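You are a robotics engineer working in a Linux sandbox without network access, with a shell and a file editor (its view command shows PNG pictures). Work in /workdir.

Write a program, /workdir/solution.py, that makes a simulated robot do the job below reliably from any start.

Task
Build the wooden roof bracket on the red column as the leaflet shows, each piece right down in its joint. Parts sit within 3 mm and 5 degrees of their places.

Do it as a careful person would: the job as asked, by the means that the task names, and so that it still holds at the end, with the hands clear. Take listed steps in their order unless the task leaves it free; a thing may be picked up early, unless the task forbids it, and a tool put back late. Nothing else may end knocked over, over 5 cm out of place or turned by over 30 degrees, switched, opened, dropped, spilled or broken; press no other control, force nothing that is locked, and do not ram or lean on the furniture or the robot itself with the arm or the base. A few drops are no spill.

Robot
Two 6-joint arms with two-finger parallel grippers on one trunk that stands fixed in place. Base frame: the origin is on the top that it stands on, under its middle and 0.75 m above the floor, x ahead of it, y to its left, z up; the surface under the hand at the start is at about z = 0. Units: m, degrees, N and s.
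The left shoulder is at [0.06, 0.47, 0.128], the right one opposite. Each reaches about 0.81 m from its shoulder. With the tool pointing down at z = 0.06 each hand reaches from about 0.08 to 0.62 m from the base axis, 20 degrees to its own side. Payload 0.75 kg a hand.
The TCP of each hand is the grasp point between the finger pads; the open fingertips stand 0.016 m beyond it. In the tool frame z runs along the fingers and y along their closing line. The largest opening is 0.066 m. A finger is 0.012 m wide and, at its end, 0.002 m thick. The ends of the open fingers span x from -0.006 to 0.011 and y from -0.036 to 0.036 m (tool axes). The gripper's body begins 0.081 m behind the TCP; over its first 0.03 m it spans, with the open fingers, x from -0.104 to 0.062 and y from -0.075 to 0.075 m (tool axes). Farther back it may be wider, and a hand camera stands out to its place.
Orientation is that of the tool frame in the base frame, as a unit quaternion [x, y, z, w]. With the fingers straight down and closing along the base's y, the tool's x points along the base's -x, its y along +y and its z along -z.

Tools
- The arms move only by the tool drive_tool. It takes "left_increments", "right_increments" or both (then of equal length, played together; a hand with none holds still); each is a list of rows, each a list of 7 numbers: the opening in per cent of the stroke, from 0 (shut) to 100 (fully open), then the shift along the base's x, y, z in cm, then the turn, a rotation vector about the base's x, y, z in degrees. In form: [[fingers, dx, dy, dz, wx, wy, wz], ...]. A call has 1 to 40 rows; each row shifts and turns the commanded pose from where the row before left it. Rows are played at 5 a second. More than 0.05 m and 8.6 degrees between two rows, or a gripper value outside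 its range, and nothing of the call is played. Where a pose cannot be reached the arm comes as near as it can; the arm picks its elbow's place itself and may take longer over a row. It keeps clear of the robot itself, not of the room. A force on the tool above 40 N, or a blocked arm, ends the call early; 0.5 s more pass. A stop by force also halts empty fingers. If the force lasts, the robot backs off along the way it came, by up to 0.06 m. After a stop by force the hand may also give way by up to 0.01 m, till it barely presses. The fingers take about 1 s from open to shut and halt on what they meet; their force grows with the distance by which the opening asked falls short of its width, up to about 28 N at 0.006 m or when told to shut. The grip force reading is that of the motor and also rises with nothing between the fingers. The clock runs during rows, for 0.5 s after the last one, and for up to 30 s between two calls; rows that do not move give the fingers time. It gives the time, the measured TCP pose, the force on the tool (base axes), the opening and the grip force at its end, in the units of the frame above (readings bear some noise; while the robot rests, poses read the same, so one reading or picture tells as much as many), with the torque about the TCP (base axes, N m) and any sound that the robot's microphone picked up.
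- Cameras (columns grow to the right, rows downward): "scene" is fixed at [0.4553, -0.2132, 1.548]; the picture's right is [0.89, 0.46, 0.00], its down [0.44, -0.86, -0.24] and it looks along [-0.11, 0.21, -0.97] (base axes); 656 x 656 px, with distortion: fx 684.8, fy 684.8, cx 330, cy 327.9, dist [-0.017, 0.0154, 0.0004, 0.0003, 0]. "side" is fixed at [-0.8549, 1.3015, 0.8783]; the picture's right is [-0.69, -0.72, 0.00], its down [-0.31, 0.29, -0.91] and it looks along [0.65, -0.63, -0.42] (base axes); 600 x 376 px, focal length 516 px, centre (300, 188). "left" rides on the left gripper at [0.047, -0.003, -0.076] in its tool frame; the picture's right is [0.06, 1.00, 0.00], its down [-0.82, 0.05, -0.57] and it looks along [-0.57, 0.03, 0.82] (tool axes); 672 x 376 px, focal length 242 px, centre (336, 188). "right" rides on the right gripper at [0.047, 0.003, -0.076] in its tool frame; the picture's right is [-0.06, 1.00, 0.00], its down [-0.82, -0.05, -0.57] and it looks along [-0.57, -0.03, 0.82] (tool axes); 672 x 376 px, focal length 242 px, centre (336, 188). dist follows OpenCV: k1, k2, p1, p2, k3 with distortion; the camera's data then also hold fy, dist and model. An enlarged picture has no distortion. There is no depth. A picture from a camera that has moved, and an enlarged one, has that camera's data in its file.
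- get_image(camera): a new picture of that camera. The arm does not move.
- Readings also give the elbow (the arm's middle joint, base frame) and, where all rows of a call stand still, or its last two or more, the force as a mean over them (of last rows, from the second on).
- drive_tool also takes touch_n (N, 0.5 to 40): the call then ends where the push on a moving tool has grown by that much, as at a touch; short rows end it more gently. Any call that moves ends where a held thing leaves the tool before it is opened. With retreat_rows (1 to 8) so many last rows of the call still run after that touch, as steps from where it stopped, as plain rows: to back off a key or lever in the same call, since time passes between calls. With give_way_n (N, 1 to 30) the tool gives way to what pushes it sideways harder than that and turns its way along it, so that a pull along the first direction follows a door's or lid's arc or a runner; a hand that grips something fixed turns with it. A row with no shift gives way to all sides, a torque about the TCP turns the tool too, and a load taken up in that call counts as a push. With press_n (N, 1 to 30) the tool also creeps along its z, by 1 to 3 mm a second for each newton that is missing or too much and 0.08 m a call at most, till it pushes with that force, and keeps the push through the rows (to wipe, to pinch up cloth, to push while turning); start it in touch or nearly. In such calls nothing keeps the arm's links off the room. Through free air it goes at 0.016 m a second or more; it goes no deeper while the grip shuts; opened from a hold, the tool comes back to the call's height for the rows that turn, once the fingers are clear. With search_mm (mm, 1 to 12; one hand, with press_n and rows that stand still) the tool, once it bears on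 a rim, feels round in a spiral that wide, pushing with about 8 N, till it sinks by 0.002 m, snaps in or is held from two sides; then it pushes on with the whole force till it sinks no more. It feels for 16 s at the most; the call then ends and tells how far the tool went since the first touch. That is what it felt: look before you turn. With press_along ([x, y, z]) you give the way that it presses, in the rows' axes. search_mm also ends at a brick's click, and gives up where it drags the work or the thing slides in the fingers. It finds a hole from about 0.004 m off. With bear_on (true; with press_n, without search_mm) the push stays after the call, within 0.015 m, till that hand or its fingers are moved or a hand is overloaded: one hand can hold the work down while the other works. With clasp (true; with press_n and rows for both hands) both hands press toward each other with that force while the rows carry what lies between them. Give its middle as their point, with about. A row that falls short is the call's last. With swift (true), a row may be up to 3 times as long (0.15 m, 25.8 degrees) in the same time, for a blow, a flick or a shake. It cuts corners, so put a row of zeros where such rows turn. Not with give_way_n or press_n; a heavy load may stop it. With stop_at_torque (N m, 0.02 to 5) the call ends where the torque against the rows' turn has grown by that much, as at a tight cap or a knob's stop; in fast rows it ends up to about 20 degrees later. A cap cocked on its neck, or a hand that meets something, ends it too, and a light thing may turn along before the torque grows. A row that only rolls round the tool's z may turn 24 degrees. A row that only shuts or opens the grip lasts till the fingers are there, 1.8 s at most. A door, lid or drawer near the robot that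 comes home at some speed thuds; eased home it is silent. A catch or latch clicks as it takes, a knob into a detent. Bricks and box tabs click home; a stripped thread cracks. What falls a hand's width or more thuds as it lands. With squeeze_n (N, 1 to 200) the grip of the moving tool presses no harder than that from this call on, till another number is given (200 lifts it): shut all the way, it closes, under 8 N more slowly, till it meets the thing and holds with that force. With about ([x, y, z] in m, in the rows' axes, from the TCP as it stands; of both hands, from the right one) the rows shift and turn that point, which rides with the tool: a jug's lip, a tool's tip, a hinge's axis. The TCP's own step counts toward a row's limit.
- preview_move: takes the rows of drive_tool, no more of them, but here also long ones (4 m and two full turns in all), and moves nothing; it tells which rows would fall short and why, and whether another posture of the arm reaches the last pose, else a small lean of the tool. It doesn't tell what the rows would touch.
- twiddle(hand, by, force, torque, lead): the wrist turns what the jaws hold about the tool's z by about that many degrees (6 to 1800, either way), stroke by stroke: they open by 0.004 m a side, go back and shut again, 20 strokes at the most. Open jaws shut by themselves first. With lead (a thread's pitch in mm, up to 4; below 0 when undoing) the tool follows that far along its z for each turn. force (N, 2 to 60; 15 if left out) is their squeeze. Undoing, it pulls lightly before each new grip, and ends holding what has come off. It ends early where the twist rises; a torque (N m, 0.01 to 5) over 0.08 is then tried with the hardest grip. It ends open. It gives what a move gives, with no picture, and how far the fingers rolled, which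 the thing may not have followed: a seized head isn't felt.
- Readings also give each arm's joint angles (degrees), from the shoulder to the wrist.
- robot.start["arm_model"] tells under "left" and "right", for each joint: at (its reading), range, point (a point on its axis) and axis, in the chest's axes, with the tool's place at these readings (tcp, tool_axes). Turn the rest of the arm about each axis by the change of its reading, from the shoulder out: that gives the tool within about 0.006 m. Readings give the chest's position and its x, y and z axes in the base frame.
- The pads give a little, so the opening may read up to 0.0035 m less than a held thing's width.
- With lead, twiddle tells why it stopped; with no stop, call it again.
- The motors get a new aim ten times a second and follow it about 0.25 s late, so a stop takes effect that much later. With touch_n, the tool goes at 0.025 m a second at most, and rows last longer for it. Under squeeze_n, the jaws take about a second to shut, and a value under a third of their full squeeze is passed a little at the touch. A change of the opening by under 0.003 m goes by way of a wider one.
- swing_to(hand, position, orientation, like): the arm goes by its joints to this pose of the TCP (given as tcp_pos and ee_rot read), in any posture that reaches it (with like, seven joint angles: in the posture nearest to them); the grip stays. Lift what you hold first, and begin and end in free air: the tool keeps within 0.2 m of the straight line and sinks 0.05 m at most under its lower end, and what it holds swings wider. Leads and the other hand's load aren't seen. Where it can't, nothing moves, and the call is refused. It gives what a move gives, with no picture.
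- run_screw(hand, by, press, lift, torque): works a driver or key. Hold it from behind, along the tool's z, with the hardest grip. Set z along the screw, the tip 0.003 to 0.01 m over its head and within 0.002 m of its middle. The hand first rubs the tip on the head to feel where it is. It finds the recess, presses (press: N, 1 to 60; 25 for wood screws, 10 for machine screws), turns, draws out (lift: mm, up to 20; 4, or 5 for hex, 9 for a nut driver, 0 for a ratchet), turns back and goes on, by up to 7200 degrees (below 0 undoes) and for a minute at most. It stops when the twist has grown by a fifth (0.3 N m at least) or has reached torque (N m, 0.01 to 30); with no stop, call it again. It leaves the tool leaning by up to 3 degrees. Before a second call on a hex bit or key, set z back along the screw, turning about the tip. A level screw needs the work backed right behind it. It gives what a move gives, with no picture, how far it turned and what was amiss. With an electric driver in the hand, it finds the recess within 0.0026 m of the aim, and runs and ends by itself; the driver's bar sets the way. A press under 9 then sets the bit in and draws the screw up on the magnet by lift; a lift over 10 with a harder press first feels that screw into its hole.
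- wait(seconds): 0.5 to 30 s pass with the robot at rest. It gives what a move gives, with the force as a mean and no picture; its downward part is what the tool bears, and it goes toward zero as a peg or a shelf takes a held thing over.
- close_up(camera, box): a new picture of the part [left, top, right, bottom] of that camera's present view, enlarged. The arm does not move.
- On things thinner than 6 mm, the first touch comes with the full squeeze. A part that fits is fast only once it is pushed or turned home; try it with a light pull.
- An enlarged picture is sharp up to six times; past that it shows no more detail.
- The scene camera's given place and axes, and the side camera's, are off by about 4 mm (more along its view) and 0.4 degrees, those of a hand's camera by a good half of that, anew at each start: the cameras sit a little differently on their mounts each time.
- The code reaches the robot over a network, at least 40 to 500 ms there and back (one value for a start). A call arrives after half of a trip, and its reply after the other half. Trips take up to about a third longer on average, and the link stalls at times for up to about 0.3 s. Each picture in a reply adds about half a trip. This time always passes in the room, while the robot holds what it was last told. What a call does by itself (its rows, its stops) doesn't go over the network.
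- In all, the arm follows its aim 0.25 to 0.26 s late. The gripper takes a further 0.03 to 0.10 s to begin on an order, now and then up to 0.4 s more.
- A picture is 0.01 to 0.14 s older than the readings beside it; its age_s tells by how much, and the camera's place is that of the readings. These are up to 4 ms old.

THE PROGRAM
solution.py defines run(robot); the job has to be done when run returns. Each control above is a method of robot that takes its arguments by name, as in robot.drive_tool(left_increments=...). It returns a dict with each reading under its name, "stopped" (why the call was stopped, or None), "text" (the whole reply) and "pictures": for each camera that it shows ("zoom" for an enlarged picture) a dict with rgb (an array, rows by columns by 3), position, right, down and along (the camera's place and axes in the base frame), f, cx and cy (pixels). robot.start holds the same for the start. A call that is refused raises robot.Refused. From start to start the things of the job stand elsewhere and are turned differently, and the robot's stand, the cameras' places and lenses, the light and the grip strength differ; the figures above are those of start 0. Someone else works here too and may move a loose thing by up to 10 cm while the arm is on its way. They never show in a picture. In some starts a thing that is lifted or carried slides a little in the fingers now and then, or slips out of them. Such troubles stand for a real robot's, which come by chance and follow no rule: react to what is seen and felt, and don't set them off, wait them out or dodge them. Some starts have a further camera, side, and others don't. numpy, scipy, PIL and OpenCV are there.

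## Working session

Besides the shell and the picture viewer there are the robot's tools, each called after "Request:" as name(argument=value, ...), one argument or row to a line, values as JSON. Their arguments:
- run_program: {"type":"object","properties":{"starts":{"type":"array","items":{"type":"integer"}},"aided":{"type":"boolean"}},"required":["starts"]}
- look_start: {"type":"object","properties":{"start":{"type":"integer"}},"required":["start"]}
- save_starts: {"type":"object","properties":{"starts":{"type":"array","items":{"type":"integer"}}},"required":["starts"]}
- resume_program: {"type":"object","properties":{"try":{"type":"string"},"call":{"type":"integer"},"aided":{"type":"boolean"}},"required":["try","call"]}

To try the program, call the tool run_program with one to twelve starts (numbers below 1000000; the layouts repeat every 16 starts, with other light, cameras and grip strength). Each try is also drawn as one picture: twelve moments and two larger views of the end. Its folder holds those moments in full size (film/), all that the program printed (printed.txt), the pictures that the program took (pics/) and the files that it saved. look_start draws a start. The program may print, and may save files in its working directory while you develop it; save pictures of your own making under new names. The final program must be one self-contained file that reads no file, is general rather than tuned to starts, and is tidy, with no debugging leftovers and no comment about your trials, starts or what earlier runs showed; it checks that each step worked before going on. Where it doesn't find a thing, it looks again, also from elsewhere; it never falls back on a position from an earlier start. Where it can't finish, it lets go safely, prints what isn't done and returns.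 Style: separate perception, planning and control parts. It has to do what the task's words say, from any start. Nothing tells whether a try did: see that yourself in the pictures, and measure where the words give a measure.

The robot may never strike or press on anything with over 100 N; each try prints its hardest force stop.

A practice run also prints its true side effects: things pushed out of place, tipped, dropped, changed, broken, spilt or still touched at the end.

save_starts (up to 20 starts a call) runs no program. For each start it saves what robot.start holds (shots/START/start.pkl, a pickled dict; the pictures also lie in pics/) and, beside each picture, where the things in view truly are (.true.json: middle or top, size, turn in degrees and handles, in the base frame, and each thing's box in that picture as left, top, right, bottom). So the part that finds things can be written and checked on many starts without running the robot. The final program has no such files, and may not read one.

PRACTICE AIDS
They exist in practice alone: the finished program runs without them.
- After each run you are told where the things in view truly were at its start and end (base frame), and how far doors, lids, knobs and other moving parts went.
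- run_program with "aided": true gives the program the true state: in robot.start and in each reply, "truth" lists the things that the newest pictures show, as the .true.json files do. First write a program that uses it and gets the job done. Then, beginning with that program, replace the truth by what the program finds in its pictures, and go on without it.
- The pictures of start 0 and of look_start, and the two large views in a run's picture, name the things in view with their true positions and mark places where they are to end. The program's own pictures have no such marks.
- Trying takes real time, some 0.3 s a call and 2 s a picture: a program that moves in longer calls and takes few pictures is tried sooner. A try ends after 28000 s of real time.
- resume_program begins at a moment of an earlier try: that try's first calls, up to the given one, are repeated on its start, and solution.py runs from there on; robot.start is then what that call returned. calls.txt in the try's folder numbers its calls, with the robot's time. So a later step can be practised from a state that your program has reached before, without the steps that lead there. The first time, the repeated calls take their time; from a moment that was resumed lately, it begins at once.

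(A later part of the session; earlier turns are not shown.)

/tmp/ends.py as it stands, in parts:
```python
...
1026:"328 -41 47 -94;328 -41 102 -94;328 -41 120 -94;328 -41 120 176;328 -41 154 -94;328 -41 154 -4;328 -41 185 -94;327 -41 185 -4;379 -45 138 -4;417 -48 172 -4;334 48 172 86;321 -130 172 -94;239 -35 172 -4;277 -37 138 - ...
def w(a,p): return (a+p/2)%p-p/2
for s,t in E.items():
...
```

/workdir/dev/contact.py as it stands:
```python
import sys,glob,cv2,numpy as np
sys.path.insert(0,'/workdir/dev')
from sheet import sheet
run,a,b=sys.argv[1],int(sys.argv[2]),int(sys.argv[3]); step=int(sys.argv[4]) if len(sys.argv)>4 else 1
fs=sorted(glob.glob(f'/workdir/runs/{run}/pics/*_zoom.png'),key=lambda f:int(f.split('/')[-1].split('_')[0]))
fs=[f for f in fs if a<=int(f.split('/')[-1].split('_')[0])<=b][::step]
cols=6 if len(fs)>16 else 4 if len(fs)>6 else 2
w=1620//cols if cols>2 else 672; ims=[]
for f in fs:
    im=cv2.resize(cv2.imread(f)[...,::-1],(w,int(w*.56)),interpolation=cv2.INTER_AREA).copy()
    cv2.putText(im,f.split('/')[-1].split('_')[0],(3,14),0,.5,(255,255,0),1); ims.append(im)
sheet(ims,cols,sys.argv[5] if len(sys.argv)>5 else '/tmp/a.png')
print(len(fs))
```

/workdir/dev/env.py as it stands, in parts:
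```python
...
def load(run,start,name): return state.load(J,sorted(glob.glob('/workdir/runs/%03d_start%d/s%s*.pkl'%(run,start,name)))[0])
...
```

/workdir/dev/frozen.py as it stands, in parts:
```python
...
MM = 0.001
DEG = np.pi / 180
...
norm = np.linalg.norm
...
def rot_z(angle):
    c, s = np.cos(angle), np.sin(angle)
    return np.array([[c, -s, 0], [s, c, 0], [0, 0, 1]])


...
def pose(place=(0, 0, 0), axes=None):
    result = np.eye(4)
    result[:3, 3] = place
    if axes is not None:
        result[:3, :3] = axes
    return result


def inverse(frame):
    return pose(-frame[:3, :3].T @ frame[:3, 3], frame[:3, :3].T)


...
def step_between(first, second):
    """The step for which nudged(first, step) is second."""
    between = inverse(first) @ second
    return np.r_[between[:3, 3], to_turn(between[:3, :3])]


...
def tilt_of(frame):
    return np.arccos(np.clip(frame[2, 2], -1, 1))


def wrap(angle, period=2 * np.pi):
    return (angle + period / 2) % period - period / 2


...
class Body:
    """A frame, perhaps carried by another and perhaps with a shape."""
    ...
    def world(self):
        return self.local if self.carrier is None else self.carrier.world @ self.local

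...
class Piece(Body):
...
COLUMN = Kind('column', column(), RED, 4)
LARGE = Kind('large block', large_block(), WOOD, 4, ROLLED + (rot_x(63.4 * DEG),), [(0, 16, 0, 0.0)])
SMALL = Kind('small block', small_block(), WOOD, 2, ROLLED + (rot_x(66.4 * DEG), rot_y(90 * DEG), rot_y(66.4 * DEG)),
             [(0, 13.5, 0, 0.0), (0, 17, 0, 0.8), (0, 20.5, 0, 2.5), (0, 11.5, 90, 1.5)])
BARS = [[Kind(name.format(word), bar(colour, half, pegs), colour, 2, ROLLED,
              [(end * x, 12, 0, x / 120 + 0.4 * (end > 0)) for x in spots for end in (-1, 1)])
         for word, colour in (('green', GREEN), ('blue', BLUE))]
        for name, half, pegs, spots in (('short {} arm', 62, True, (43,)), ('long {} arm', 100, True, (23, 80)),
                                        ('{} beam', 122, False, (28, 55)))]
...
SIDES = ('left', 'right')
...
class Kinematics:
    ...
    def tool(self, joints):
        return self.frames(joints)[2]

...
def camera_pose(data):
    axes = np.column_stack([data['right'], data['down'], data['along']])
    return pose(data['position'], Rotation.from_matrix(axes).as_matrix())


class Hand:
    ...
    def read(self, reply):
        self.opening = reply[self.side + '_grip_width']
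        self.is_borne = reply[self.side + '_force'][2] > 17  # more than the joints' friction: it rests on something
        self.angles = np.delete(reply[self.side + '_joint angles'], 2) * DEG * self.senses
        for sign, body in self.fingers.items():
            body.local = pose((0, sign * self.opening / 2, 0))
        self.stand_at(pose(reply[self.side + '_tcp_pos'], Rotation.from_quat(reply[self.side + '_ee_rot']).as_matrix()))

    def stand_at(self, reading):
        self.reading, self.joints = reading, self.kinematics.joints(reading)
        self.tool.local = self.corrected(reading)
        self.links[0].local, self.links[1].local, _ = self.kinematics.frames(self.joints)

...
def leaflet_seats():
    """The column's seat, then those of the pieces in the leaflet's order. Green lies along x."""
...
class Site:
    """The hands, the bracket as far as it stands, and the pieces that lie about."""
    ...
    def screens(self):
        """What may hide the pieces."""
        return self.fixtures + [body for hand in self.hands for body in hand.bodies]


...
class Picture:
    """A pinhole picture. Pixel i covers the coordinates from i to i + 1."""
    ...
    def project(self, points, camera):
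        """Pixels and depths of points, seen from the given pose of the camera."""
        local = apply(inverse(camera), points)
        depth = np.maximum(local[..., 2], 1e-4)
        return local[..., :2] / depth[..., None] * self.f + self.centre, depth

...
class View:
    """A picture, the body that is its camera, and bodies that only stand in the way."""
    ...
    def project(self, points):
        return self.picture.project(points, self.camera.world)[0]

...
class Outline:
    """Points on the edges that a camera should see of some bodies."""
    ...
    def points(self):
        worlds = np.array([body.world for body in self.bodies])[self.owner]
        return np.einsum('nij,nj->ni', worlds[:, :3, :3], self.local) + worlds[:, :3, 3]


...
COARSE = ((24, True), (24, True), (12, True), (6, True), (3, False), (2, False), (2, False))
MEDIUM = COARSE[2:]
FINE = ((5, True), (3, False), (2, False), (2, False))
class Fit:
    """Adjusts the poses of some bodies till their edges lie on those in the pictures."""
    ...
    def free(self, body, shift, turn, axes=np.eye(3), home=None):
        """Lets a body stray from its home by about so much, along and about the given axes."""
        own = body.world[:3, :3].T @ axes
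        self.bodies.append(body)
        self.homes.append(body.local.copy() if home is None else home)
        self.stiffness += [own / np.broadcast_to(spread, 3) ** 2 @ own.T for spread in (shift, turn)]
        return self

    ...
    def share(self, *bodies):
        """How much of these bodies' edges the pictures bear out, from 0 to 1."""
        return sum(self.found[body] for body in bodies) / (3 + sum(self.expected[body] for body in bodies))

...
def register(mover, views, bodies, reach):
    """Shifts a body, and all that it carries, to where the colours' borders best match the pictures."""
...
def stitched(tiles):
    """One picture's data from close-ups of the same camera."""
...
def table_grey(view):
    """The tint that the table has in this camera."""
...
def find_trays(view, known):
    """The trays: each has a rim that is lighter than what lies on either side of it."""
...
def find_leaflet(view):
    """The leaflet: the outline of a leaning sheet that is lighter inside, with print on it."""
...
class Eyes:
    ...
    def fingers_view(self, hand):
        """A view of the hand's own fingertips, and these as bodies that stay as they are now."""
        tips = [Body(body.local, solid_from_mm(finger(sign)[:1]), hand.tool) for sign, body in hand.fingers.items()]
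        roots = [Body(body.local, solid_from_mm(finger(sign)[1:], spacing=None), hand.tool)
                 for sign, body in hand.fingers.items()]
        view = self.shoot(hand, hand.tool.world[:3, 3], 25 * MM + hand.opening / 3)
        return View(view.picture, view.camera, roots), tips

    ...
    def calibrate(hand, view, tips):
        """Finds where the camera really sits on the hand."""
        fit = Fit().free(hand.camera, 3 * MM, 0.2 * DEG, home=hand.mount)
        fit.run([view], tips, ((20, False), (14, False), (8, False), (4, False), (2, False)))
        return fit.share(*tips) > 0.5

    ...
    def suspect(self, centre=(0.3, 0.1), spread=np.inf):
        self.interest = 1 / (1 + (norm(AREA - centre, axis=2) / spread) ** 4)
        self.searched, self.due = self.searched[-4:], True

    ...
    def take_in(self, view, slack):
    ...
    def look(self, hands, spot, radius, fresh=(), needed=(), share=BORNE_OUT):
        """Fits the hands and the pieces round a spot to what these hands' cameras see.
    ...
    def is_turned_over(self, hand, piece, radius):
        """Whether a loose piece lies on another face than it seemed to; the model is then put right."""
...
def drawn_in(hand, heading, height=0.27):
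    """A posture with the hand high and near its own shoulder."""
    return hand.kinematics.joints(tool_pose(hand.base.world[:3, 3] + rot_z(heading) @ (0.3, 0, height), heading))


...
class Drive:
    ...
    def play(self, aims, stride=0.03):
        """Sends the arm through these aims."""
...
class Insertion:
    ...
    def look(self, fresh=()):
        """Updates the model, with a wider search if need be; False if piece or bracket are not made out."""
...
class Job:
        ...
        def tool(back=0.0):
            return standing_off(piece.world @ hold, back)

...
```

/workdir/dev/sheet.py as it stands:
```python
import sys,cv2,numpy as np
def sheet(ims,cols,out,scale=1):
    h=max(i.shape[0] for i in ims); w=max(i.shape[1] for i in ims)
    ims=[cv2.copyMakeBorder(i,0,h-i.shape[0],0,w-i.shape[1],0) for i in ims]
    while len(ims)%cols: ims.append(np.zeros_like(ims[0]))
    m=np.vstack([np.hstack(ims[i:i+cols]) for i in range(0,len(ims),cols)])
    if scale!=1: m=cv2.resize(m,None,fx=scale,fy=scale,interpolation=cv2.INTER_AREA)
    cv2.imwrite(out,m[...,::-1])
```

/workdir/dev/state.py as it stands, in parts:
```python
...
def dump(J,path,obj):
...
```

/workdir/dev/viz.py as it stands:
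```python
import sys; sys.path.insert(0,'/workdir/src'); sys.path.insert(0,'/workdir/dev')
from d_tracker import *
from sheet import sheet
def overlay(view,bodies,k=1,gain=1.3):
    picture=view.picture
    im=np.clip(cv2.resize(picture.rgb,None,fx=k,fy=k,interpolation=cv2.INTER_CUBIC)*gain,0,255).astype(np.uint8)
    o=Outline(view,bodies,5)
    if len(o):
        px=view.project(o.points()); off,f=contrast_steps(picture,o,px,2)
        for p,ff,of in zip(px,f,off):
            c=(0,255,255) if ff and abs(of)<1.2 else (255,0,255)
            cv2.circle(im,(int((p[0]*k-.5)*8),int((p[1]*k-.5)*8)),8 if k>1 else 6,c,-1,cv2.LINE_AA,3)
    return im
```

```bash
cd /workdir && python3 - <<'EOF'
src=open('/tmp/ends.py').read()
head,tail=src.split('E={')[0],src[src.index('def w(a,p)'):]
E='''E={
2000:"341 118 47 -89;341 118 102 1;341 117 120 91;341 117 120 -179;341 117 154 -90;341 117 154 -180;341 117 185 -90;341 117 185 0;430 118 172 0;291 117 138 0;252 117 172 -180;342 67 138 -90;341 206 172 -90;392 118 138 -180;341 169 138 90;342 28 172 90",
2001:"293 42 47 -156;293 42 102 114;292 43 120 -66;292 42 120 24;292 43 154 -66;293 43 154 -156;293 43 185 114;293 43 185 24;339 63 138 -156;245 22 138 24;374 79 172 -156;256 124 172 -66;313 -4 138 -66;211 8 172 -156;328 -38 172 -66;272 89 138 114",
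2005:"342 -7 47 -87;342 -6 102 -89;342 -6 120 91;342 -6 120 -179;342 -7 154 91;342 -6 154 1;342 -7 185 -89;342 -7 185 -179;393 -5 138 1;291 -7 138 1;340 83 172 91;431 -5 172 1;343 -57 138 91;341 45 138 91;253 -9 172 1;344 -96 172 -89",
2006:"305 -22 47 19;305 -22 102 18;305 -22 120 108;305 -22 120 18;305 -21 154 -72;305 -21 154 18;305 -21 185 -72;305 -22 185 18;333 -106 172 108;321 -70 138 -72;290 26 138 108;257 -37 138 -162;221 -49 172 18;353 -6 138 -162;390 6 172 18;277 64 172 108",
2007:"242 166 47 -63;242 166 102 -153;242 166 120 -63;242 166 120 27;242 166 154 -63;243 166 154 -153;242 166 185 -63;242 166 185 27;288 189 138 27;283 88 172 117;197 143 138 -153;219 211 138 -63;266 121 138 -63;202 245 172 -63;163 125 172 -153;322 207 172 -153",
2009:"309 64 47 -97;309 65 102 83;309 65 120 83;309 65 120 173;309 65 154 -97;309 65 154 -7;309 65 185 -97;309 65 185 173;221 76 172 -7;397 54 172 -7;320 154 172 -97;359 59 138 -7;303 14 138 -97;299 -23 172 -97;315 115 138 83;258 71 138 -7",
2003:"193 -5 47 2;193 -5 102 92;193 -4 120 -88;194 -5 120 -178;193 -5 154 -88;193 -5 154 2;192 -5 185 -88;192 -5 185 2;244 -3 138 2;282 -2 172 2;189 84 172 -88;196 -94 172 92;104 -8 172 -178;195 -55 138 -88;191 46 138 -88;143 -7 138 2",
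2011:"326 200 47 -89;326 200 102 91;326 200 120 91;326 200 120 1;326 200 154 -89;326 200 154 -179;326 199 185 91;325 200 185 1;275 199 138 1;376 201 138 -179;414 201 172 -179;324 288 172 -89;327 110 172 -89;237 198 172 -179;327 149 138 -89;325 251 138 -89",
2014:"210 39 47 -156;211 39 102 113;211 39 120 -67;211 39 120 -157;211 38 154 -67;211 39 154 -157;211 39 185 -67;211 39 185 23;176 120 172 -67;247 -43 172 113;190 86 138 -66;292 74 172 -157;129 4 172 -157;257 59 138 -157;231 -7 138 -66;164 19 138 23",
2015:"343 135 47 -25;343 135 102 154;343 135 120 64;343 135 120 154;343 135 154 64;343 135 154 -26;343 135 185 -116;343 136 185 -26;297 158 138 154;366 181 138 -116;382 215 172 64;388 112 138 -26;304 55 172 64;263 175 172 154;423 96 172 154;321 89 138 64",
2008:"327 171 47 -51;327 171 102 -52;327 171 120 129;327 171 120 38;327 171 154 -51;327 171 154 38;328 171 185 129;328 171 185 38;383 102 172 -51;359 132 138 -51;295 211 138 -51;287 139 138 38;367 203 138 -142;258 116 172 38;271 241 172 -51;397 226 172 -142",
2013:"324 39 47 3;324 39 102 -86;324 39 120 -86;324 39 120 4;324 39 154 -87;324 39 154 3;324 38 185 93;324 38 185 3;327 -12 138 94;329 -50 172 93;413 44 172 3;235 33 172 3;319 128 172 93;321 90 138 -86;273 36 138 3;375 42 138 -177"}
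'''
exec(head+E+tail)
EOF
grep -n -i "stop\|swing" runs/042_start2008/calls.txt | head; tail -3 runs/042_start2008/calls.txt; python3 dev/contact.py 042_start2008 600 830 2 /tmp/a.png
```

```text
2000 worst offset 1.8 mm worst turn 1 deg seats filled 8
2001 worst offset 2.3 mm worst turn 0 deg seats filled 8
2005 worst offset 2.9 mm worst turn 2 deg seats filled 8
2006 worst offset 2.1 mm worst turn 1 deg seats filled 8
2007 worst offset 1.4 mm worst turn 0 deg seats filled 8
2009 worst offset 1.7 mm worst turn 0 deg seats filled 8
2003 worst offset 1.0 mm worst turn 0 deg seats filled 8
2011 worst offset 1.2 mm worst turn 0 deg seats filled 8
2014 worst offset 2.2 mm worst turn 1 deg seats filled 8
2015 worst offset 2.5 mm worst turn 1 deg seats filled 8
2008 worst offset 1.3 mm worst turn 1 deg seats filled 8
2013 worst offset 1.3 mm worst turn 1 deg seats filled 8
745 1067.4 s close_up
746 1072.8 s drive_tool
747 1078.7 s drive_tool
42
```

View /tmp/a.png

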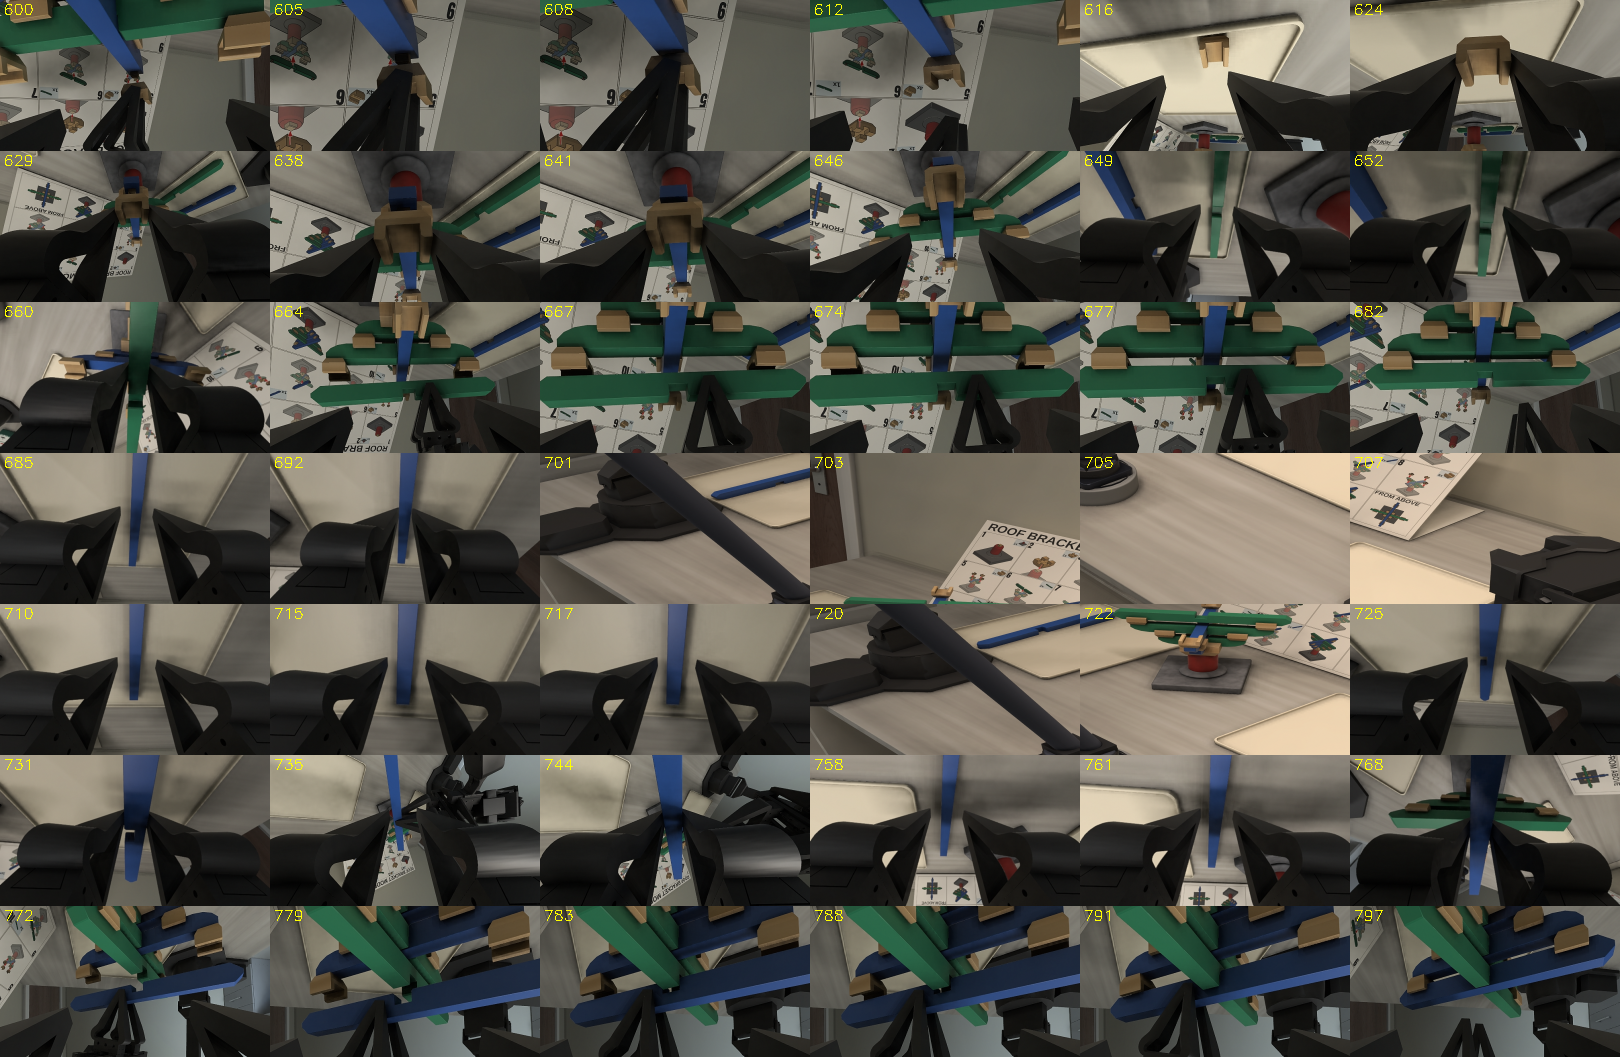

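```bash
cd /workdir && python3 - <<'EOF'
import sys,cv2,glob,json; sys.path.insert(0,'/workdir/dev')
from sheet import sheet
fs=[f for f in sorted(glob.glob('/workdir/runs/042_start2008/pics/*_zoom.png')) if int(f.split('/')[-1][:3]) in (692,701,710,712,715,716,717,718,720,725,727)]
ims=[]
for f in fs:
    im=cv2.resize(cv2.imread(f)[...,::-1],(540,302),interpolation=cv2.INTER_AREA).copy(); cv2.putText(im,f.split('/')[-1][:3],(3,14),0,.5,(255,255,0),1); ims.append(im)
    print(f.split('/')[-1][:3],json.load(open(f[:-3]+'json'))['position'])
sheet(ims,3,'/tmp/a.png')
EOF
sed -n '636,682p' runs/042_start2008/calls.txt | tr '\n' ';'
```

```text
692 [0.2309, 0.4653, 0.1529]
701 [-0.3676, -0.5976, 0.8149]
710 [0.2736, 0.4635, 0.1523]
715 [0.3315, 0.4688, 0.1186]
716 [0.3316, 0.469, 0.119]
717 [0.3316, 0.469, 0.119]
720 [-0.3676, -0.5976, 0.8149]
725 [0.2002, 0.4821, 0.1355]
727 [0.2032, 0.4808, 0.1031]
636 886.3 s close_up;637 886.4 s close_up;638 887.8 s drive_tool;639 887.8 s close_up;640 889.8 s drive_tool;641 891.0 s drive_tool;642 892.7 s drive_tool;643 892.8 s close_up;644 894.0 s drive_tool;645 895.4 s drive_tool;646 901.6 s drive_tool;647 903.0 s drive_tool;648 910.5 s drive_tool;649 919.3 s drive_tool;650 924.7 s drive_tool;651 924.8 s close_up;652 925.0 s close_up;653 925.1 s close_up;654 925.2 s close_up;655 925.3 s close_up;656 925.4 s close_up;657 925.5 s close_up;658 925.6 s close_up;659 925.8 s close_up;660 937.8 s drive_tool;661 937.8 s close_up;662 938.0 s close_up;663 940.0 s drive_tool;664 945.2 s drive_tool;665 945.3 s close_up;666 945.5 s close_up;667 945.6 s close_up;668 952.2 s drive_tool;669 952.3 s close_up;670 952.5 s close_up;671 952.6 s close_up;672 952.7 s close_up;673 964.5 s drive_tool;674 964.6 s close_up;675 964.8 s close_up;676 966.1 s drive_tool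;677 966.1 s close_up;678 967.8 s drive_tool;679 969.0 s drive_tool;680 970.8 s drive_tool;681 970.8 s close_up;682 980.8 s drive_tool;
```

View /tmp/a.png

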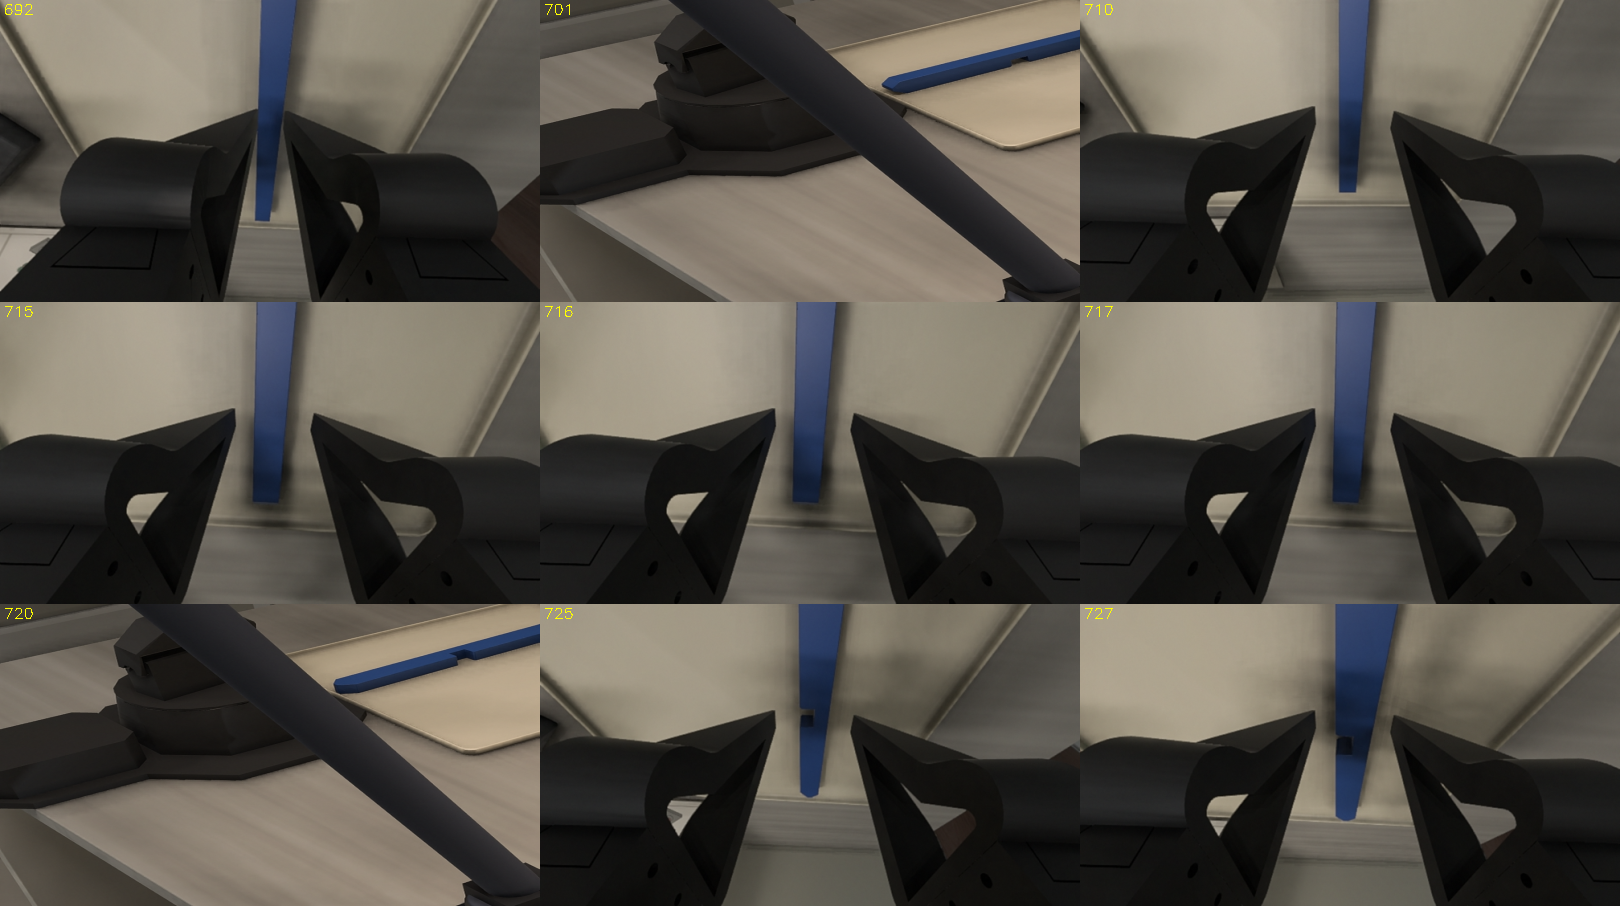

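```bash
cd /workdir && cat dev/env.py && ls shots | tr '\n' ' ' && grep -m3 "FIT" runs/038_start88/log.txt; grep -n "FIT" dev/hooks.py
```

```text
"""Dev only: from env import *  gives the joined code as J, and load()."""
import sys,os,glob,pickle,json,time,importlib.util; sys.path.insert(0,'/workdir/dev')
spec=importlib.util.spec_from_file_location('job','/workdir/dev/frozen.py'); J=importlib.util.module_from_spec(spec); sys.modules['job']=J
for m in 'a_geometry b_parts c_model d_tracker e_finder f_eyes g_planner h_drive i_job'.split(): sys.modules[m]=J
spec.loader.exec_module(J)
from job import *
import state
from viz import overlay
from sheet import sheet
np.set_printoptions(precision=1,suppress=True,linewidth=200)
def load(run,start,name): return state.load(J,sorted(glob.glob('/workdir/runs/%03d_start%d/s%s*.pkl'%(run,start,name)))[0])
def eyes_for(run,start,snap):
    class R: pass
    R.start={'pictures':{n:dict(json.load(open('/workdir/runs/%03d_start%d/pics/000_%s.json'%(run,start,n))),rgb=cv2.imread('/workdir/runs/%03d_start%d/pics/000_%s.png'%(run,start,n))[...,::-1].copy()) for n in ('left','right','scene')}}
    e=Eyes(R,snap[0]); e.greys,e.interest=snap[1:3]; return e
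0 1 10 11 12 13 14 15 16 17 18 19 2 20 21 22 23 24 25 26 27 28 29 3 30 31 4 5 6 7 8 9 c36 FIT left 1 large block [316.4 170.4 85. ] cost 0.8
c63 FIT left 2 short green arm [316.3 170.2 106.8] cost 0.9
c90 FIT left 3 short blue arm [316.5 170.5 106.1] cost 0.9
82:wrap_(Job,'fit_in',None,lambda j,h,s,p:log('FIT',h.side,j.site.seats.index(s),s.kind.name,p.frame[:3,3]*1000,'cost %.1f'%p.cost))
```

Request:
save_starts(
  starts=[2008,2005],
)

```text
shots/2008: start.pkl, pics/000_scene.true.json, pics/000_right.true.json, pics/000_left.true.json, pics/000_side.true.json
shots/2005: start.pkl, pics/000_scene.true.json, pics/000_right.true.json, pics/000_left.true.json, pics/000_side.true.json
```

```bash
cd /workdir/dev && cat > t2008.py <<'EOF'
from env import *
RUN='/workdir/runs/042_start2008/pics/'
def pic(n): 
    d=json.load(open(RUN+'%03d_zoom.json'%n)); d['rgb']=cv2.imread(RUN+'%03d_zoom.png'%n)[...,::-1].copy(); return d
class R:
    start=pickle.load(open('/workdir/shots/2008/start.pkl','rb')); queue=[]
    @classmethod
    def close_up(c,camera,box): return {'pictures':{'zoom':pic(c.queue.pop(0))}}
site=Site(R.start); eyes=Eyes(R,site); hand=site.hands[0]
R.queue=[1]; print('cal',eyes.calibrate(hand,*eyes.fingers_view(hand)))
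for seat in site.seats[:-1]:
    if seat.carrier is None: seat.piece=Piece(COLUMN,pose((.327,.171,0),rot_z(129*DEG)))
    else: seat.piece=Piece(seat.kind,seat.home); seat.piece.carrier=seat.carrier.piece
site.located=True; eyes.disturbed=True; eyes.suspect()
for h in site.hands: h.stand_at(h.kinematics.tool(drawn_in(h,h.outward*100*DEG)))
picture=Picture(stitched([pic(n) for n in range(700,709)]),eyes.greys['scene'])
view=View(picture,Body(picture.camera),site.screens())
site.leaflet=find_leaflet(view); site.trays=find_trays(view,[site.leaflet]); eyes.take_in(view,1.0)
piece=site.loose[0]; print('scene says',piece.middle*1000,'tilt',tilt_of(piece.world)/DEG)
def stand(n,opening):
    hand.opening=opening
    for s,b in hand.fingers.items(): b.local=pose((0,s*opening/2,0))
    hand.stand_at(camera_pose(pic(n))@inverse(hand.mount))
stand(710,.04); R.queue=[710,711]+[710]*4
fit=eyes.look([hand],piece.middle,np.inf,[hand],[[piece]],0.5)
print('look',fit and fit.share(piece),'drift',hand.drift*1000,'twist',hand.twist/DEG,'piece',piece.middle*1000,tilt_of(piece.world)/DEG)
print('turned',eyes.is_turned_over(hand,piece,np.inf),'drift',hand.drift*1000,piece.middle*1000,tilt_of(piece.world)/DEG)
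EOF
python3 t2008.py; grep -n "drift" hooks.py | head -5; grep -m3 "drift\|LOOK" ../runs/038_start88/log.txt; grep -A8 '"model column"' ../shots/2005/pics/000_scene.true.json | head -20 | cut -c1-400
```

```text
cal True
scene says [300.1 474.2  10.7] tilt 89.01749869032164
look 0.8053097345132744 drift [-17.9   1.6  38. ] twist [-0.4  4.1  1. ] piece [311.5 473.2   7.9] 90.81859153888816
turned False drift [-17.9   1.6  38. ] [311.5 473.2   7.9] 90.81859153888816
49:        if h in fresh: txt+=' %s d%s t%s'%(h.side[0],np.round(h.drift/MM).astype(int),np.round(h.twist/DEG).astype(int))
{"time_s": 0.0, "things": [{"name": "model column", "centre": [0.342, -0.007, 0.047], "size": [0.13, 0.13, 0.094], "yaw": -87.0, "tilt": 0, "foot_top_z": [0.0, 0.094], "box": [267, 287, 337, 357]}, {"name": "large block", "centre": [0.142, -0.091, 0.017], "size": [0.056, 0.056, 0.033], "yaw": -147.0, "tilt": 0, "foot_top_z": [0.0, 0.033], "box": [355, 360, 387, 392]}, {"name": "short green arm", "
```

```bash
cd /workdir && python3 - <<'EOF'
import re,glob,numpy as np
rows=[]
for f in sorted(glob.glob('runs/0[23][0-9]_start*/log.txt')):
    if int(f[5:8])<26: continue
    for l in open(f):
        for m in re.finditer(r' ([lr]) d\[\s*(-?\d+)\s+(-?\d+)\s+(-?\d+)\]',l):
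            rows.append((int(m[4]),f[5:-8],l.strip()[:150]))
z=np.array([r[0] for r in rows]); print(len(z),np.percentile(z,[0,.1,1,5,50,95,99,99.9,100]))
print(np.histogram(z,np.arange(-40,42,4)))
for r in rows:
    if abs(r[0])>19: print(r[1],r[2])
EOF
```

```text
2925 [-29.    -24.228 -10.     -5.      1.      7.     11.     20.38   27.   ]
(array([   0,    0,    1,    2,    1,    2,    7,   41,  133,  754, 1516,
        341,   99,   23,    1,    1,    3,    0,    0,    0]), array([-40, -36, -32, -28, -24, -20, -16, -12,  -8,  -4,   0,   4,   8,
        12,  16,  20,  24,  28,  32,  36,  40]))
030_start3 c522 v144 F r d[-8 8 -24] t[1 -5 0] built 0.64 L[-0.4 0.1 1.5]
036_start512 c723 v188 F r d[-5 5 -20] t[4 0 0] loose 0.49 built 0.28 L[1.3 0.1 1.6]
036_start512 c761 v201 F r d[-9 -2 3] t[-2 1 -4] held 0.72 l d[-9 13 -27] t[3 -7 1] built 0.42 ERR [-1.8 -8.7 34.3 3.8 27.1 6.1] L[-0.4 -1.5 -0.8]
036_start516 c1218 v331 F l d[3 2 25] t[-2 -3 5] loose 0.13 built 0.41 L[0.2 -0.2 0.3]
036_start518 c680 v267 F l d[-5 5 20] t[-7 4 -3] loose 0.91 built 0.18
036_start518 c706 v286 F l d[-11 12 27] t[0 6 1] loose 0.12 built 0.35
036_start518 c726 v296 F l d[-18 11 25] t[-1 -2 3] loose 0.83 built 0.40
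036_start711 c568 v152 F l d[ 2 -14 -20] t[0 2 -1] loose 0.79 built 0.21 L[-0. 0. 0.]
036_start711 c595 v172 F l d[-19 20 -29] t[3 4 -3] loose 0.00 built 0.43 L[-1.4 -0.8 2. ]
036_start711 c623 v192 F l d[-16 25 -27] t[-1 1 2] loose 0.78 built 0.39 L[-0.1 -0.3 0.5]
```

```bash
cd /workdir/dev && cat > endfit.py <<'EOF'
"""Fits the whole bracket, and the column, to the last pictures of unaided runs; prints offsets in the column's frame."""
from env import *
import re
COL={0:(341,118,-89),1:(293,42,-156),2:(328,-41,-94),3:(193,-5,2),4:(323,-50,-73),5:(342,-7,-87),6:(305,-22,19),7:(242,166,-63),8:(327,171,-51),9:(309,64,-97),10:(360,-41,105),11:(326,200,-89),12:(317,-5,-97),13:(325,38,4),14:(210,39,-156),15:(343,135,-25)}
def rd(f):
    d=json.load(open(f[:-3]+'json')); d['rgb']=cv2.imread(f)[...,::-1].copy(); return d
def run(d,show=False):
    start=int(d.split('start')[1]); x,y,yaw=COL[start%16]
    greys={}
    for n in SIDES:
        p=Picture(rd(d+'/pics/000_%s.png'%n)); greys[n]=table_grey(View(p,Body(p.camera),[]))
    fs=sorted(glob.glob(d+'/pics/*_zoom.png'),key=lambda f:int(f.split('/')[-1].split('_')[0]))[-2:]
    seats=leaflet_seats(); col=Piece(COLUMN,pose((x*MM,y*MM,0),rot_z(90*DEG+wrap(yaw*DEG,90*DEG)))); seats[0].piece=col
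    for s in seats[1:]: s.piece=Piece(s.kind,s.home); s.piece.carrier=s.carrier.piece
    bodies=[s.piece for s in seats]; views=[]
    for f in fs:
        best=None
        for n in SIDES:
            p=Picture(rd(f),greys[n]); v=View(p,Body(p.camera),[])
            register(v.camera,[v],bodies,25*MM)
            fit=Fit().free(v.camera,15*MM,4*DEG).run([v],bodies,COARSE+MEDIUM)
            if best is None or fit.share(*bodies)>best[0]: best=(fit.share(*bodies),v)
        views.append(best[1])
    for _ in range(3):
        fit=Fit()
        for v in views: fit.free(v.camera,8*MM,2*DEG)
        for s in seats[1:]: fit.free(s.piece,s.play[:3]*1.5,s.play[3:]*2,s.piece.world[:3,:3],s.home)
        fit.run(views,bodies,FINE)
    offs=[step_between(col.world@s.nominal,s.piece.world) for s in seats[1:]]
    print(d.split('/')[-1],'share %.2f'%fit.share(*bodies),'column edges',fit.found[col],'/',fit.expected[col],'yaw large %.1f beams %.1f %.1f'%(offs[0][5]/DEG,offs[-2][5]/DEG,offs[-1][5]/DEG),'worst %.1f'%max(norm(o[:3])/MM for o in offs))
    return views,bodies
if __name__=='__main__':
    for d in sorted(sum([glob.glob('/workdir/runs/%s*'%a) for a in sys.argv[1:]],[])): run(d)
EOF
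python3 endfit.py 041 042
```

```text
041_start1026 share 0.95 column edges 6 / 6 yaw large 0.4 beams -0.1 -0.0 worst 1.2
041_start1027 share 0.88 column edges 33 / 45 yaw large -0.3 beams -0.5 -0.4 worst 3.3
041_start1028 share 0.90 column edges 41 / 43 yaw large 0.8 beams 0.9 0.8 worst 3.2
041_start1032 share 0.90 column edges 64 / 77 yaw large -0.8 beams 0.0 0.2 worst 3.4
041_start1034 share 0.88 column edges 37 / 41 yaw large 0.0 beams 0.2 0.1 worst 2.5
041_start1035 share 0.84 column edges 41 / 44 yaw large 0.1 beams 0.6 0.5 worst 2.0
041_start1036 share 0.88 column edges 43 / 46 yaw large 0.3 beams 0.3 0.2 worst 1.4
041_start1037 share 0.93 column edges 26 / 38 yaw large -0.2 beams -0.2 -0.2 worst 2.2
041_start1038 share 0.83 column edges 35 / 44 yaw large -0.3 beams -0.4 0.1 worst 2.8
041_start1039 share 0.88 column edges 40 / 42 yaw large -0.1 beams -0.3 -0.2 worst 1.4
042_start2000 share 0.91 column edges 30 / 41 yaw large -0.4 beams -0.7 -0.5 worst 2.7
042_start2001 share 0.91 column edges 53 / 58 yaw large -1.3 beams -1.4 -1.4 worst 2.7
042_start2003 share 0.92 column edges 39 / 44 yaw large 0.2 beams 0.5 0.1 worst 1.3
042_start2005 share 0.94 column edges 29 / 29 yaw large -0.5 beams -0.2 -0.3 worst 2.2
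042_start2006 share 0.92 column edges 38 / 44 yaw large 0.1 beams 0.4 0.4 worst 2.6
042_start2007 share 0.92 column edges 41 / 48 yaw large 0.3 beams 0.3 0.4 worst 1.4
042_start2008 share 0.92 column edges 28 / 48 yaw large -0.4 beams 0.5 0.0 worst 1.4
042_start2009 share 0.87 column edges 43 / 44 yaw large 0.6 beams 0.4 0.4 worst 1.1
042_start2011 share 0.89 column edges 39 / 43 yaw large -0.1 beams 0.5 0.4 worst 1.4
042_start2013 share 0.88 column edges 37 / 42 yaw large 0.6 beams -0.0 -0.0 worst 2.1
042_start2014 share 0.96 column edges 18 / 26 yaw large 0.1 beams 0.5 0.5 worst 2.0
042_start2015 share 0.86 column edges 31 / 45 yaw large -0.1 beams -0.1 -0.1 worst 1.1
```

```bash
cd /workdir/dev && cp /tmp/ends.py ends041.py && cat > colpose.py <<'EOF'
"""The column's true pose per layout, finer than the rounded truth: from the first survey's close-ups of many runs."""
from env import *
from endfit import rd
KINDS={k.name:k for k in [LARGE,SMALL,*sum(BARS,[])]}
out={}
for d in sorted(glob.glob('/workdir/runs/04[12]_start*')+glob.glob('/workdir/runs/038_start*')+glob.glob('/workdir/runs/035_start*')):
    lay=int(d.split('start')[1])%16
    things={}
    for f in glob.glob('/workdir/shots/%d/pics/*.true.json'%lay)+glob.glob('/workdir/shots/%d/pics/*.true.json'%(lay+16)):
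        for t in json.load(open(f))['things']: things[(t['name'],round(t['centre'][0]*50),round(t['centre'][1]*50))]=t
    p0=Picture(rd(d+'/pics/000_scene.png')); grey=table_grey(View(p0,Body(p0.camera),[]))
    fs=sorted(glob.glob(d+'/pics/*_zoom.png'),key=lambda f:int(f.split('/')[-1].split('_')[0]))[:14]
    tiles=[t for t in map(rd,fs) if norm(np.array(t['position'])-p0.camera[:3,3])<.01][:9]
    p=Picture(stitched(tiles),grey); v=View(p,Body(p.camera),[]); bodies=[]
    for t in things.values():
        k=COLUMN if t['name']=='model column' else KINDS.get(t['name'])
        if not k: continue
        b=Piece(k,pose(np.array(t['centre'])-k.solid.middle,rot_z(t['yaw']*DEG)))
        if k is COLUMN: col,tc=b,t
        elif all(norm(b.middle-o.middle)>.01 for o in bodies): bodies.append(b)
    Fit().free(v.camera,8*MM,1*DEG).run([v],bodies,COARSE+MEDIUM)
    fit=Fit().free(v.camera,8*MM,1*DEG)
    for b in bodies: fit.free(b,.3*MM,(.001,.001,.3*DEG))
    home=col.world.copy(); fit.free(col,(.3*MM,.3*MM,.01*MM),(.0001,.0001,3*DEG)); fit.run([v],bodies+[col],MEDIUM+FINE)
    out.setdefault(lay,[]).append((*col.world[:2,3]*1000,tc['yaw']+step_between(home,col.world)[5]/DEG,fit.share(col)))
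np.set_printoptions(precision=2)
for lay in sorted(out): print(lay,np.array(out[lay])[:,2],np.mean(out[lay],0))
pickle.dump(out,open('colpose.pkl','wb'))
EOF
python3 colpose.py
```

```text
0 [-89.63] [340.78 118.18 -89.63   0.91]
1 [-156.08] [ 293.05   42.53 -156.08    0.93]
2 [-93.24 -93.18] [328.   -41.3  -93.21   0.86]
3 [1.58 1.74 1.13] [193.2   -5.04   1.48   0.87]
4 [-72.38 -72.45 -72.92] [323.08 -49.68 -72.58   0.88]
5 [-87.65] [342.2   -6.48 -87.65   0.91]
6 [19.04] [305.11 -21.45  19.04   0.82]
7 [-62.87] [242.06 166.37 -62.87   0.93]
8 [-51.68 -51.75 -51.39 -51.96] [327.26 171.11 -51.7    0.92]
9 [-96.87 -96.92] [309.01  64.18 -96.9    0.9 ]
10 [104.79 104.74] [359.93 -41.35 104.77   0.91]
11 [-88.06 -88.51 -88.36] [326.05 200.41 -88.31   0.93]
12 [-97.66 -96.71] [317.04  -5.07 -97.18   0.8 ]
13 [3.58 3.48 3.8 ] [325.34  38.14   3.62   0.89]
14 [-156.67 -156.43 -155.69] [ 210.22   39.47 -156.26    0.89]
15 [-25.39 -24.61 -24.6  -24.71] [342.88 134.93 -24.83   0.89]
```

```bash
cd /workdir/dev && cat > endcheck.py <<'EOF'
"""Offsets of the reported end poses (stdin: 'start: x y z yaw;...' in mm), against the rounded and the refined column pose."""
import sys,pickle,numpy as np
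C=pickle.load(open('/workdir/dev/colpose.pkl','rb'))
def w(a,p): return (a+p/2)%p-p/2
def check(P,c):
    g=c[2]+90*round((P[2,3]-c[2])/90)
    d=lambda a,r: r*np.array([np.cos(np.radians(a)),np.sin(np.radians(a)),0])
    o=np.r_[c[:2],0]; Z=np.array([0,0,1.])
    off=[p[:3]-o-z*Z for p,z in zip(P[1:8],(102,120,120,154,154,185,185))]
    ang=[w(P[1,3]-g,90)]+[w(p[3]-g-90*(i%2),180) for i,p in enumerate(P[2:8])]
    seats=[(o+d(g+a,r)+z*Z,g+a,r) for r,z in((51,138),(89,172)) for a in(0,90,180,270)]; used=set(); yaws=[]
    for p in P[8:]:
        k=int(np.argmin([np.linalg.norm(p[:3]-q[0]) for q in seats])); used.add(k)
        off.append(p[:3]-seats[k][0]); ang.append(w(p[3]-seats[k][1],180))
        if k>3: yaws.append((np.degrees(off[-1]@d(seats[k][1]+90,1)/89),*off[-1][:2]))
    assert len(used)==8
    y=np.mean(yaws,0)
    return np.linalg.norm(off,axis=1).max(),np.abs(ang).max(),y[0],np.hypot(*y[1:])
for line in sys.stdin:
    if ':' not in line or ';' not in line: continue
    s,t=line.split(':'); P=np.array([r.split() for r in t.strip(' ",}\n').split(';')],float); c=P[0,[0,1,3]]
    fine=np.clip(np.mean(C[int(s)%16],0)[:3],c-.5,c+.5)
    print(s,'rounded: worst %.1f mm %.0f deg'%check(P,c)[:2],'| refined: worst %.1f mm %.1f deg, top yaw %.1f shift %.1f'%check(P,fine))
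EOF
(grep '^1...:' ends041.py; cat <<'EOF'
2001:"293 42 47 -156;293 42 102 114;292 43 120 -66;292 42 120 24;292 43 154 -66;293 43 154 -156;293 43 185 114;293 43 185 24;339 63 138 -156;245 22 138 24;374 79 172 -156;256 124 172 -66;313 -4 138 -66;211 8 172 -156;328 -38 172 -66;272 89 138 114",
2005:"342 -7 47 -87;342 -6 102 -89;342 -6 120 91;342 -6 120 -179;342 -7 154 91;342 -6 154 1;342 -7 185 -89;342 -7 185 -179;393 -5 138 1;291 -7 138 1;340 83 172 91;431 -5 172 1;343 -57 138 91;341 45 138 91;253 -9 172 1;344 -96 172 -89",
2006:"305 -22 47 19;305 -22 102 18;305 -22 120 108;305 -22 120 18;305 -21 154 -72;305 -21 154 18;305 -21 185 -72;305 -22 185 18;333 -106 172 108;321 -70 138 -72;290 26 138 108;257 -37 138 -162;221 -49 172 18;353 -6 138 -162;390 6 172 18;277 64 172 108",
2014:"210 39 47 -156;211 39 102 113;211 39 120 -67;211 39 120 -157;211 38 154 -67;211 39 154 -157;211 39 185 -67;211 39 185 23;176 120 172 -67;247 -43 172 113;190 86 138 -66;292 74 172 -157;129 4 172 -157;257 59 138 -157;231 -7 138 -66;164 19 138 23",
2015:"343 135 47 -25;343 135 102 154;343 135 120 64;343 135 120 154;343 135 154 64;343 135 154 -26;343 135 185 -116;343 136 185 -26;297 158 138 154;366 181 138 -116;382 215 172 64;388 112 138 -26;304 55 172 64;263 175 172 154;423 96 172 154;321 89 138 64",
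EOF
) | python3 endcheck.py
```

```text
1027 rounded: worst 1.6 mm 1 deg | refined: worst 2.1 mm 1.5 deg, top yaw 0.9 shift 0.7
1038 rounded: worst 1.6 mm 0 deg | refined: worst 1.7 mm 0.3 deg, top yaw 0.3 shift 1.0
1028 rounded: worst 1.5 mm 1 deg | refined: worst 1.1 mm 0.6 deg, top yaw 0.1 shift 0.2
1032 rounded: worst 1.8 mm 1 deg | refined: worst 1.4 mm 0.5 deg, top yaw 0.0 shift 0.8
1034 rounded: worst 1.0 mm 0 deg | refined: worst 1.2 mm 0.2 deg, top yaw 0.2 shift 0.7
1035 rounded: worst 2.6 mm 1 deg | refined: worst 2.2 mm 0.5 deg, top yaw 0.3 shift 1.2
1036 rounded: worst 1.0 mm 0 deg | refined: worst 1.1 mm 0.2 deg, top yaw 0.1 shift 0.4
1037 rounded: worst 2.2 mm 1 deg | refined: worst 1.4 mm 0.6 deg, top yaw -0.1 shift 1.0
1039 rounded: worst 2.8 mm 1 deg | refined: worst 2.5 mm 0.8 deg, top yaw 0.7 shift 1.6
1026 rounded: worst 1.0 mm 0 deg | refined: worst 1.6 mm 0.5 deg, top yaw -0.7 shift 0.3
2001 rounded: worst 2.3 mm 0 deg | refined: worst 1.7 mm 0.1 deg, top yaw -0.2 shift 1.1
2005 rounded: worst 2.9 mm 2 deg | refined: worst 2.4 mm 1.5 deg, top yaw -1.2 shift 0.3
2006 rounded: worst 2.1 mm 1 deg | refined: worst 1.7 mm 1.0 deg, top yaw -0.9 shift 0.3
2014 rounded: worst 2.2 mm 1 deg | refined: worst 1.9 mm 0.7 deg, top yaw -0.3 shift 1.1
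2015 rounded: worst 2.5 mm 1 deg | refined: worst 2.8 mm 1.2 deg, top yaw -1.3 shift 0.3
```

```bash
cd /workdir/dev && cat > t.py <<'EOF'
from endfit import *
ims=[]
for d in ('042_start2005','042_start2015','041_start1027'):
    views,bodies=run('/workdir/runs/'+d)
    for v in views:
        im=np.clip(v.picture.rgb*1.5,0,255).astype(np.uint8).copy(); o=Outline(v,bodies,5); px=v.project(o.points())
        for p in px[o.owner==0]: cv2.circle(im,tuple(np.round(p-.5).astype(int)),1,(255,255,0),-1)
        ims.append(im)
sheet(ims,2,'/tmp/a.png')
EOF
python3 t.py
```

```text
042_start2005 share 0.94 column edges 29 / 29 yaw large -0.5 beams -0.2 -0.3 worst 2.2
042_start2015 share 0.86 column edges 31 / 45 yaw large -0.1 beams -0.1 -0.1 worst 1.1
041_start1027 share 0.88 column edges 33 / 45 yaw large -0.3 beams -0.5 -0.4 worst 3.3
```

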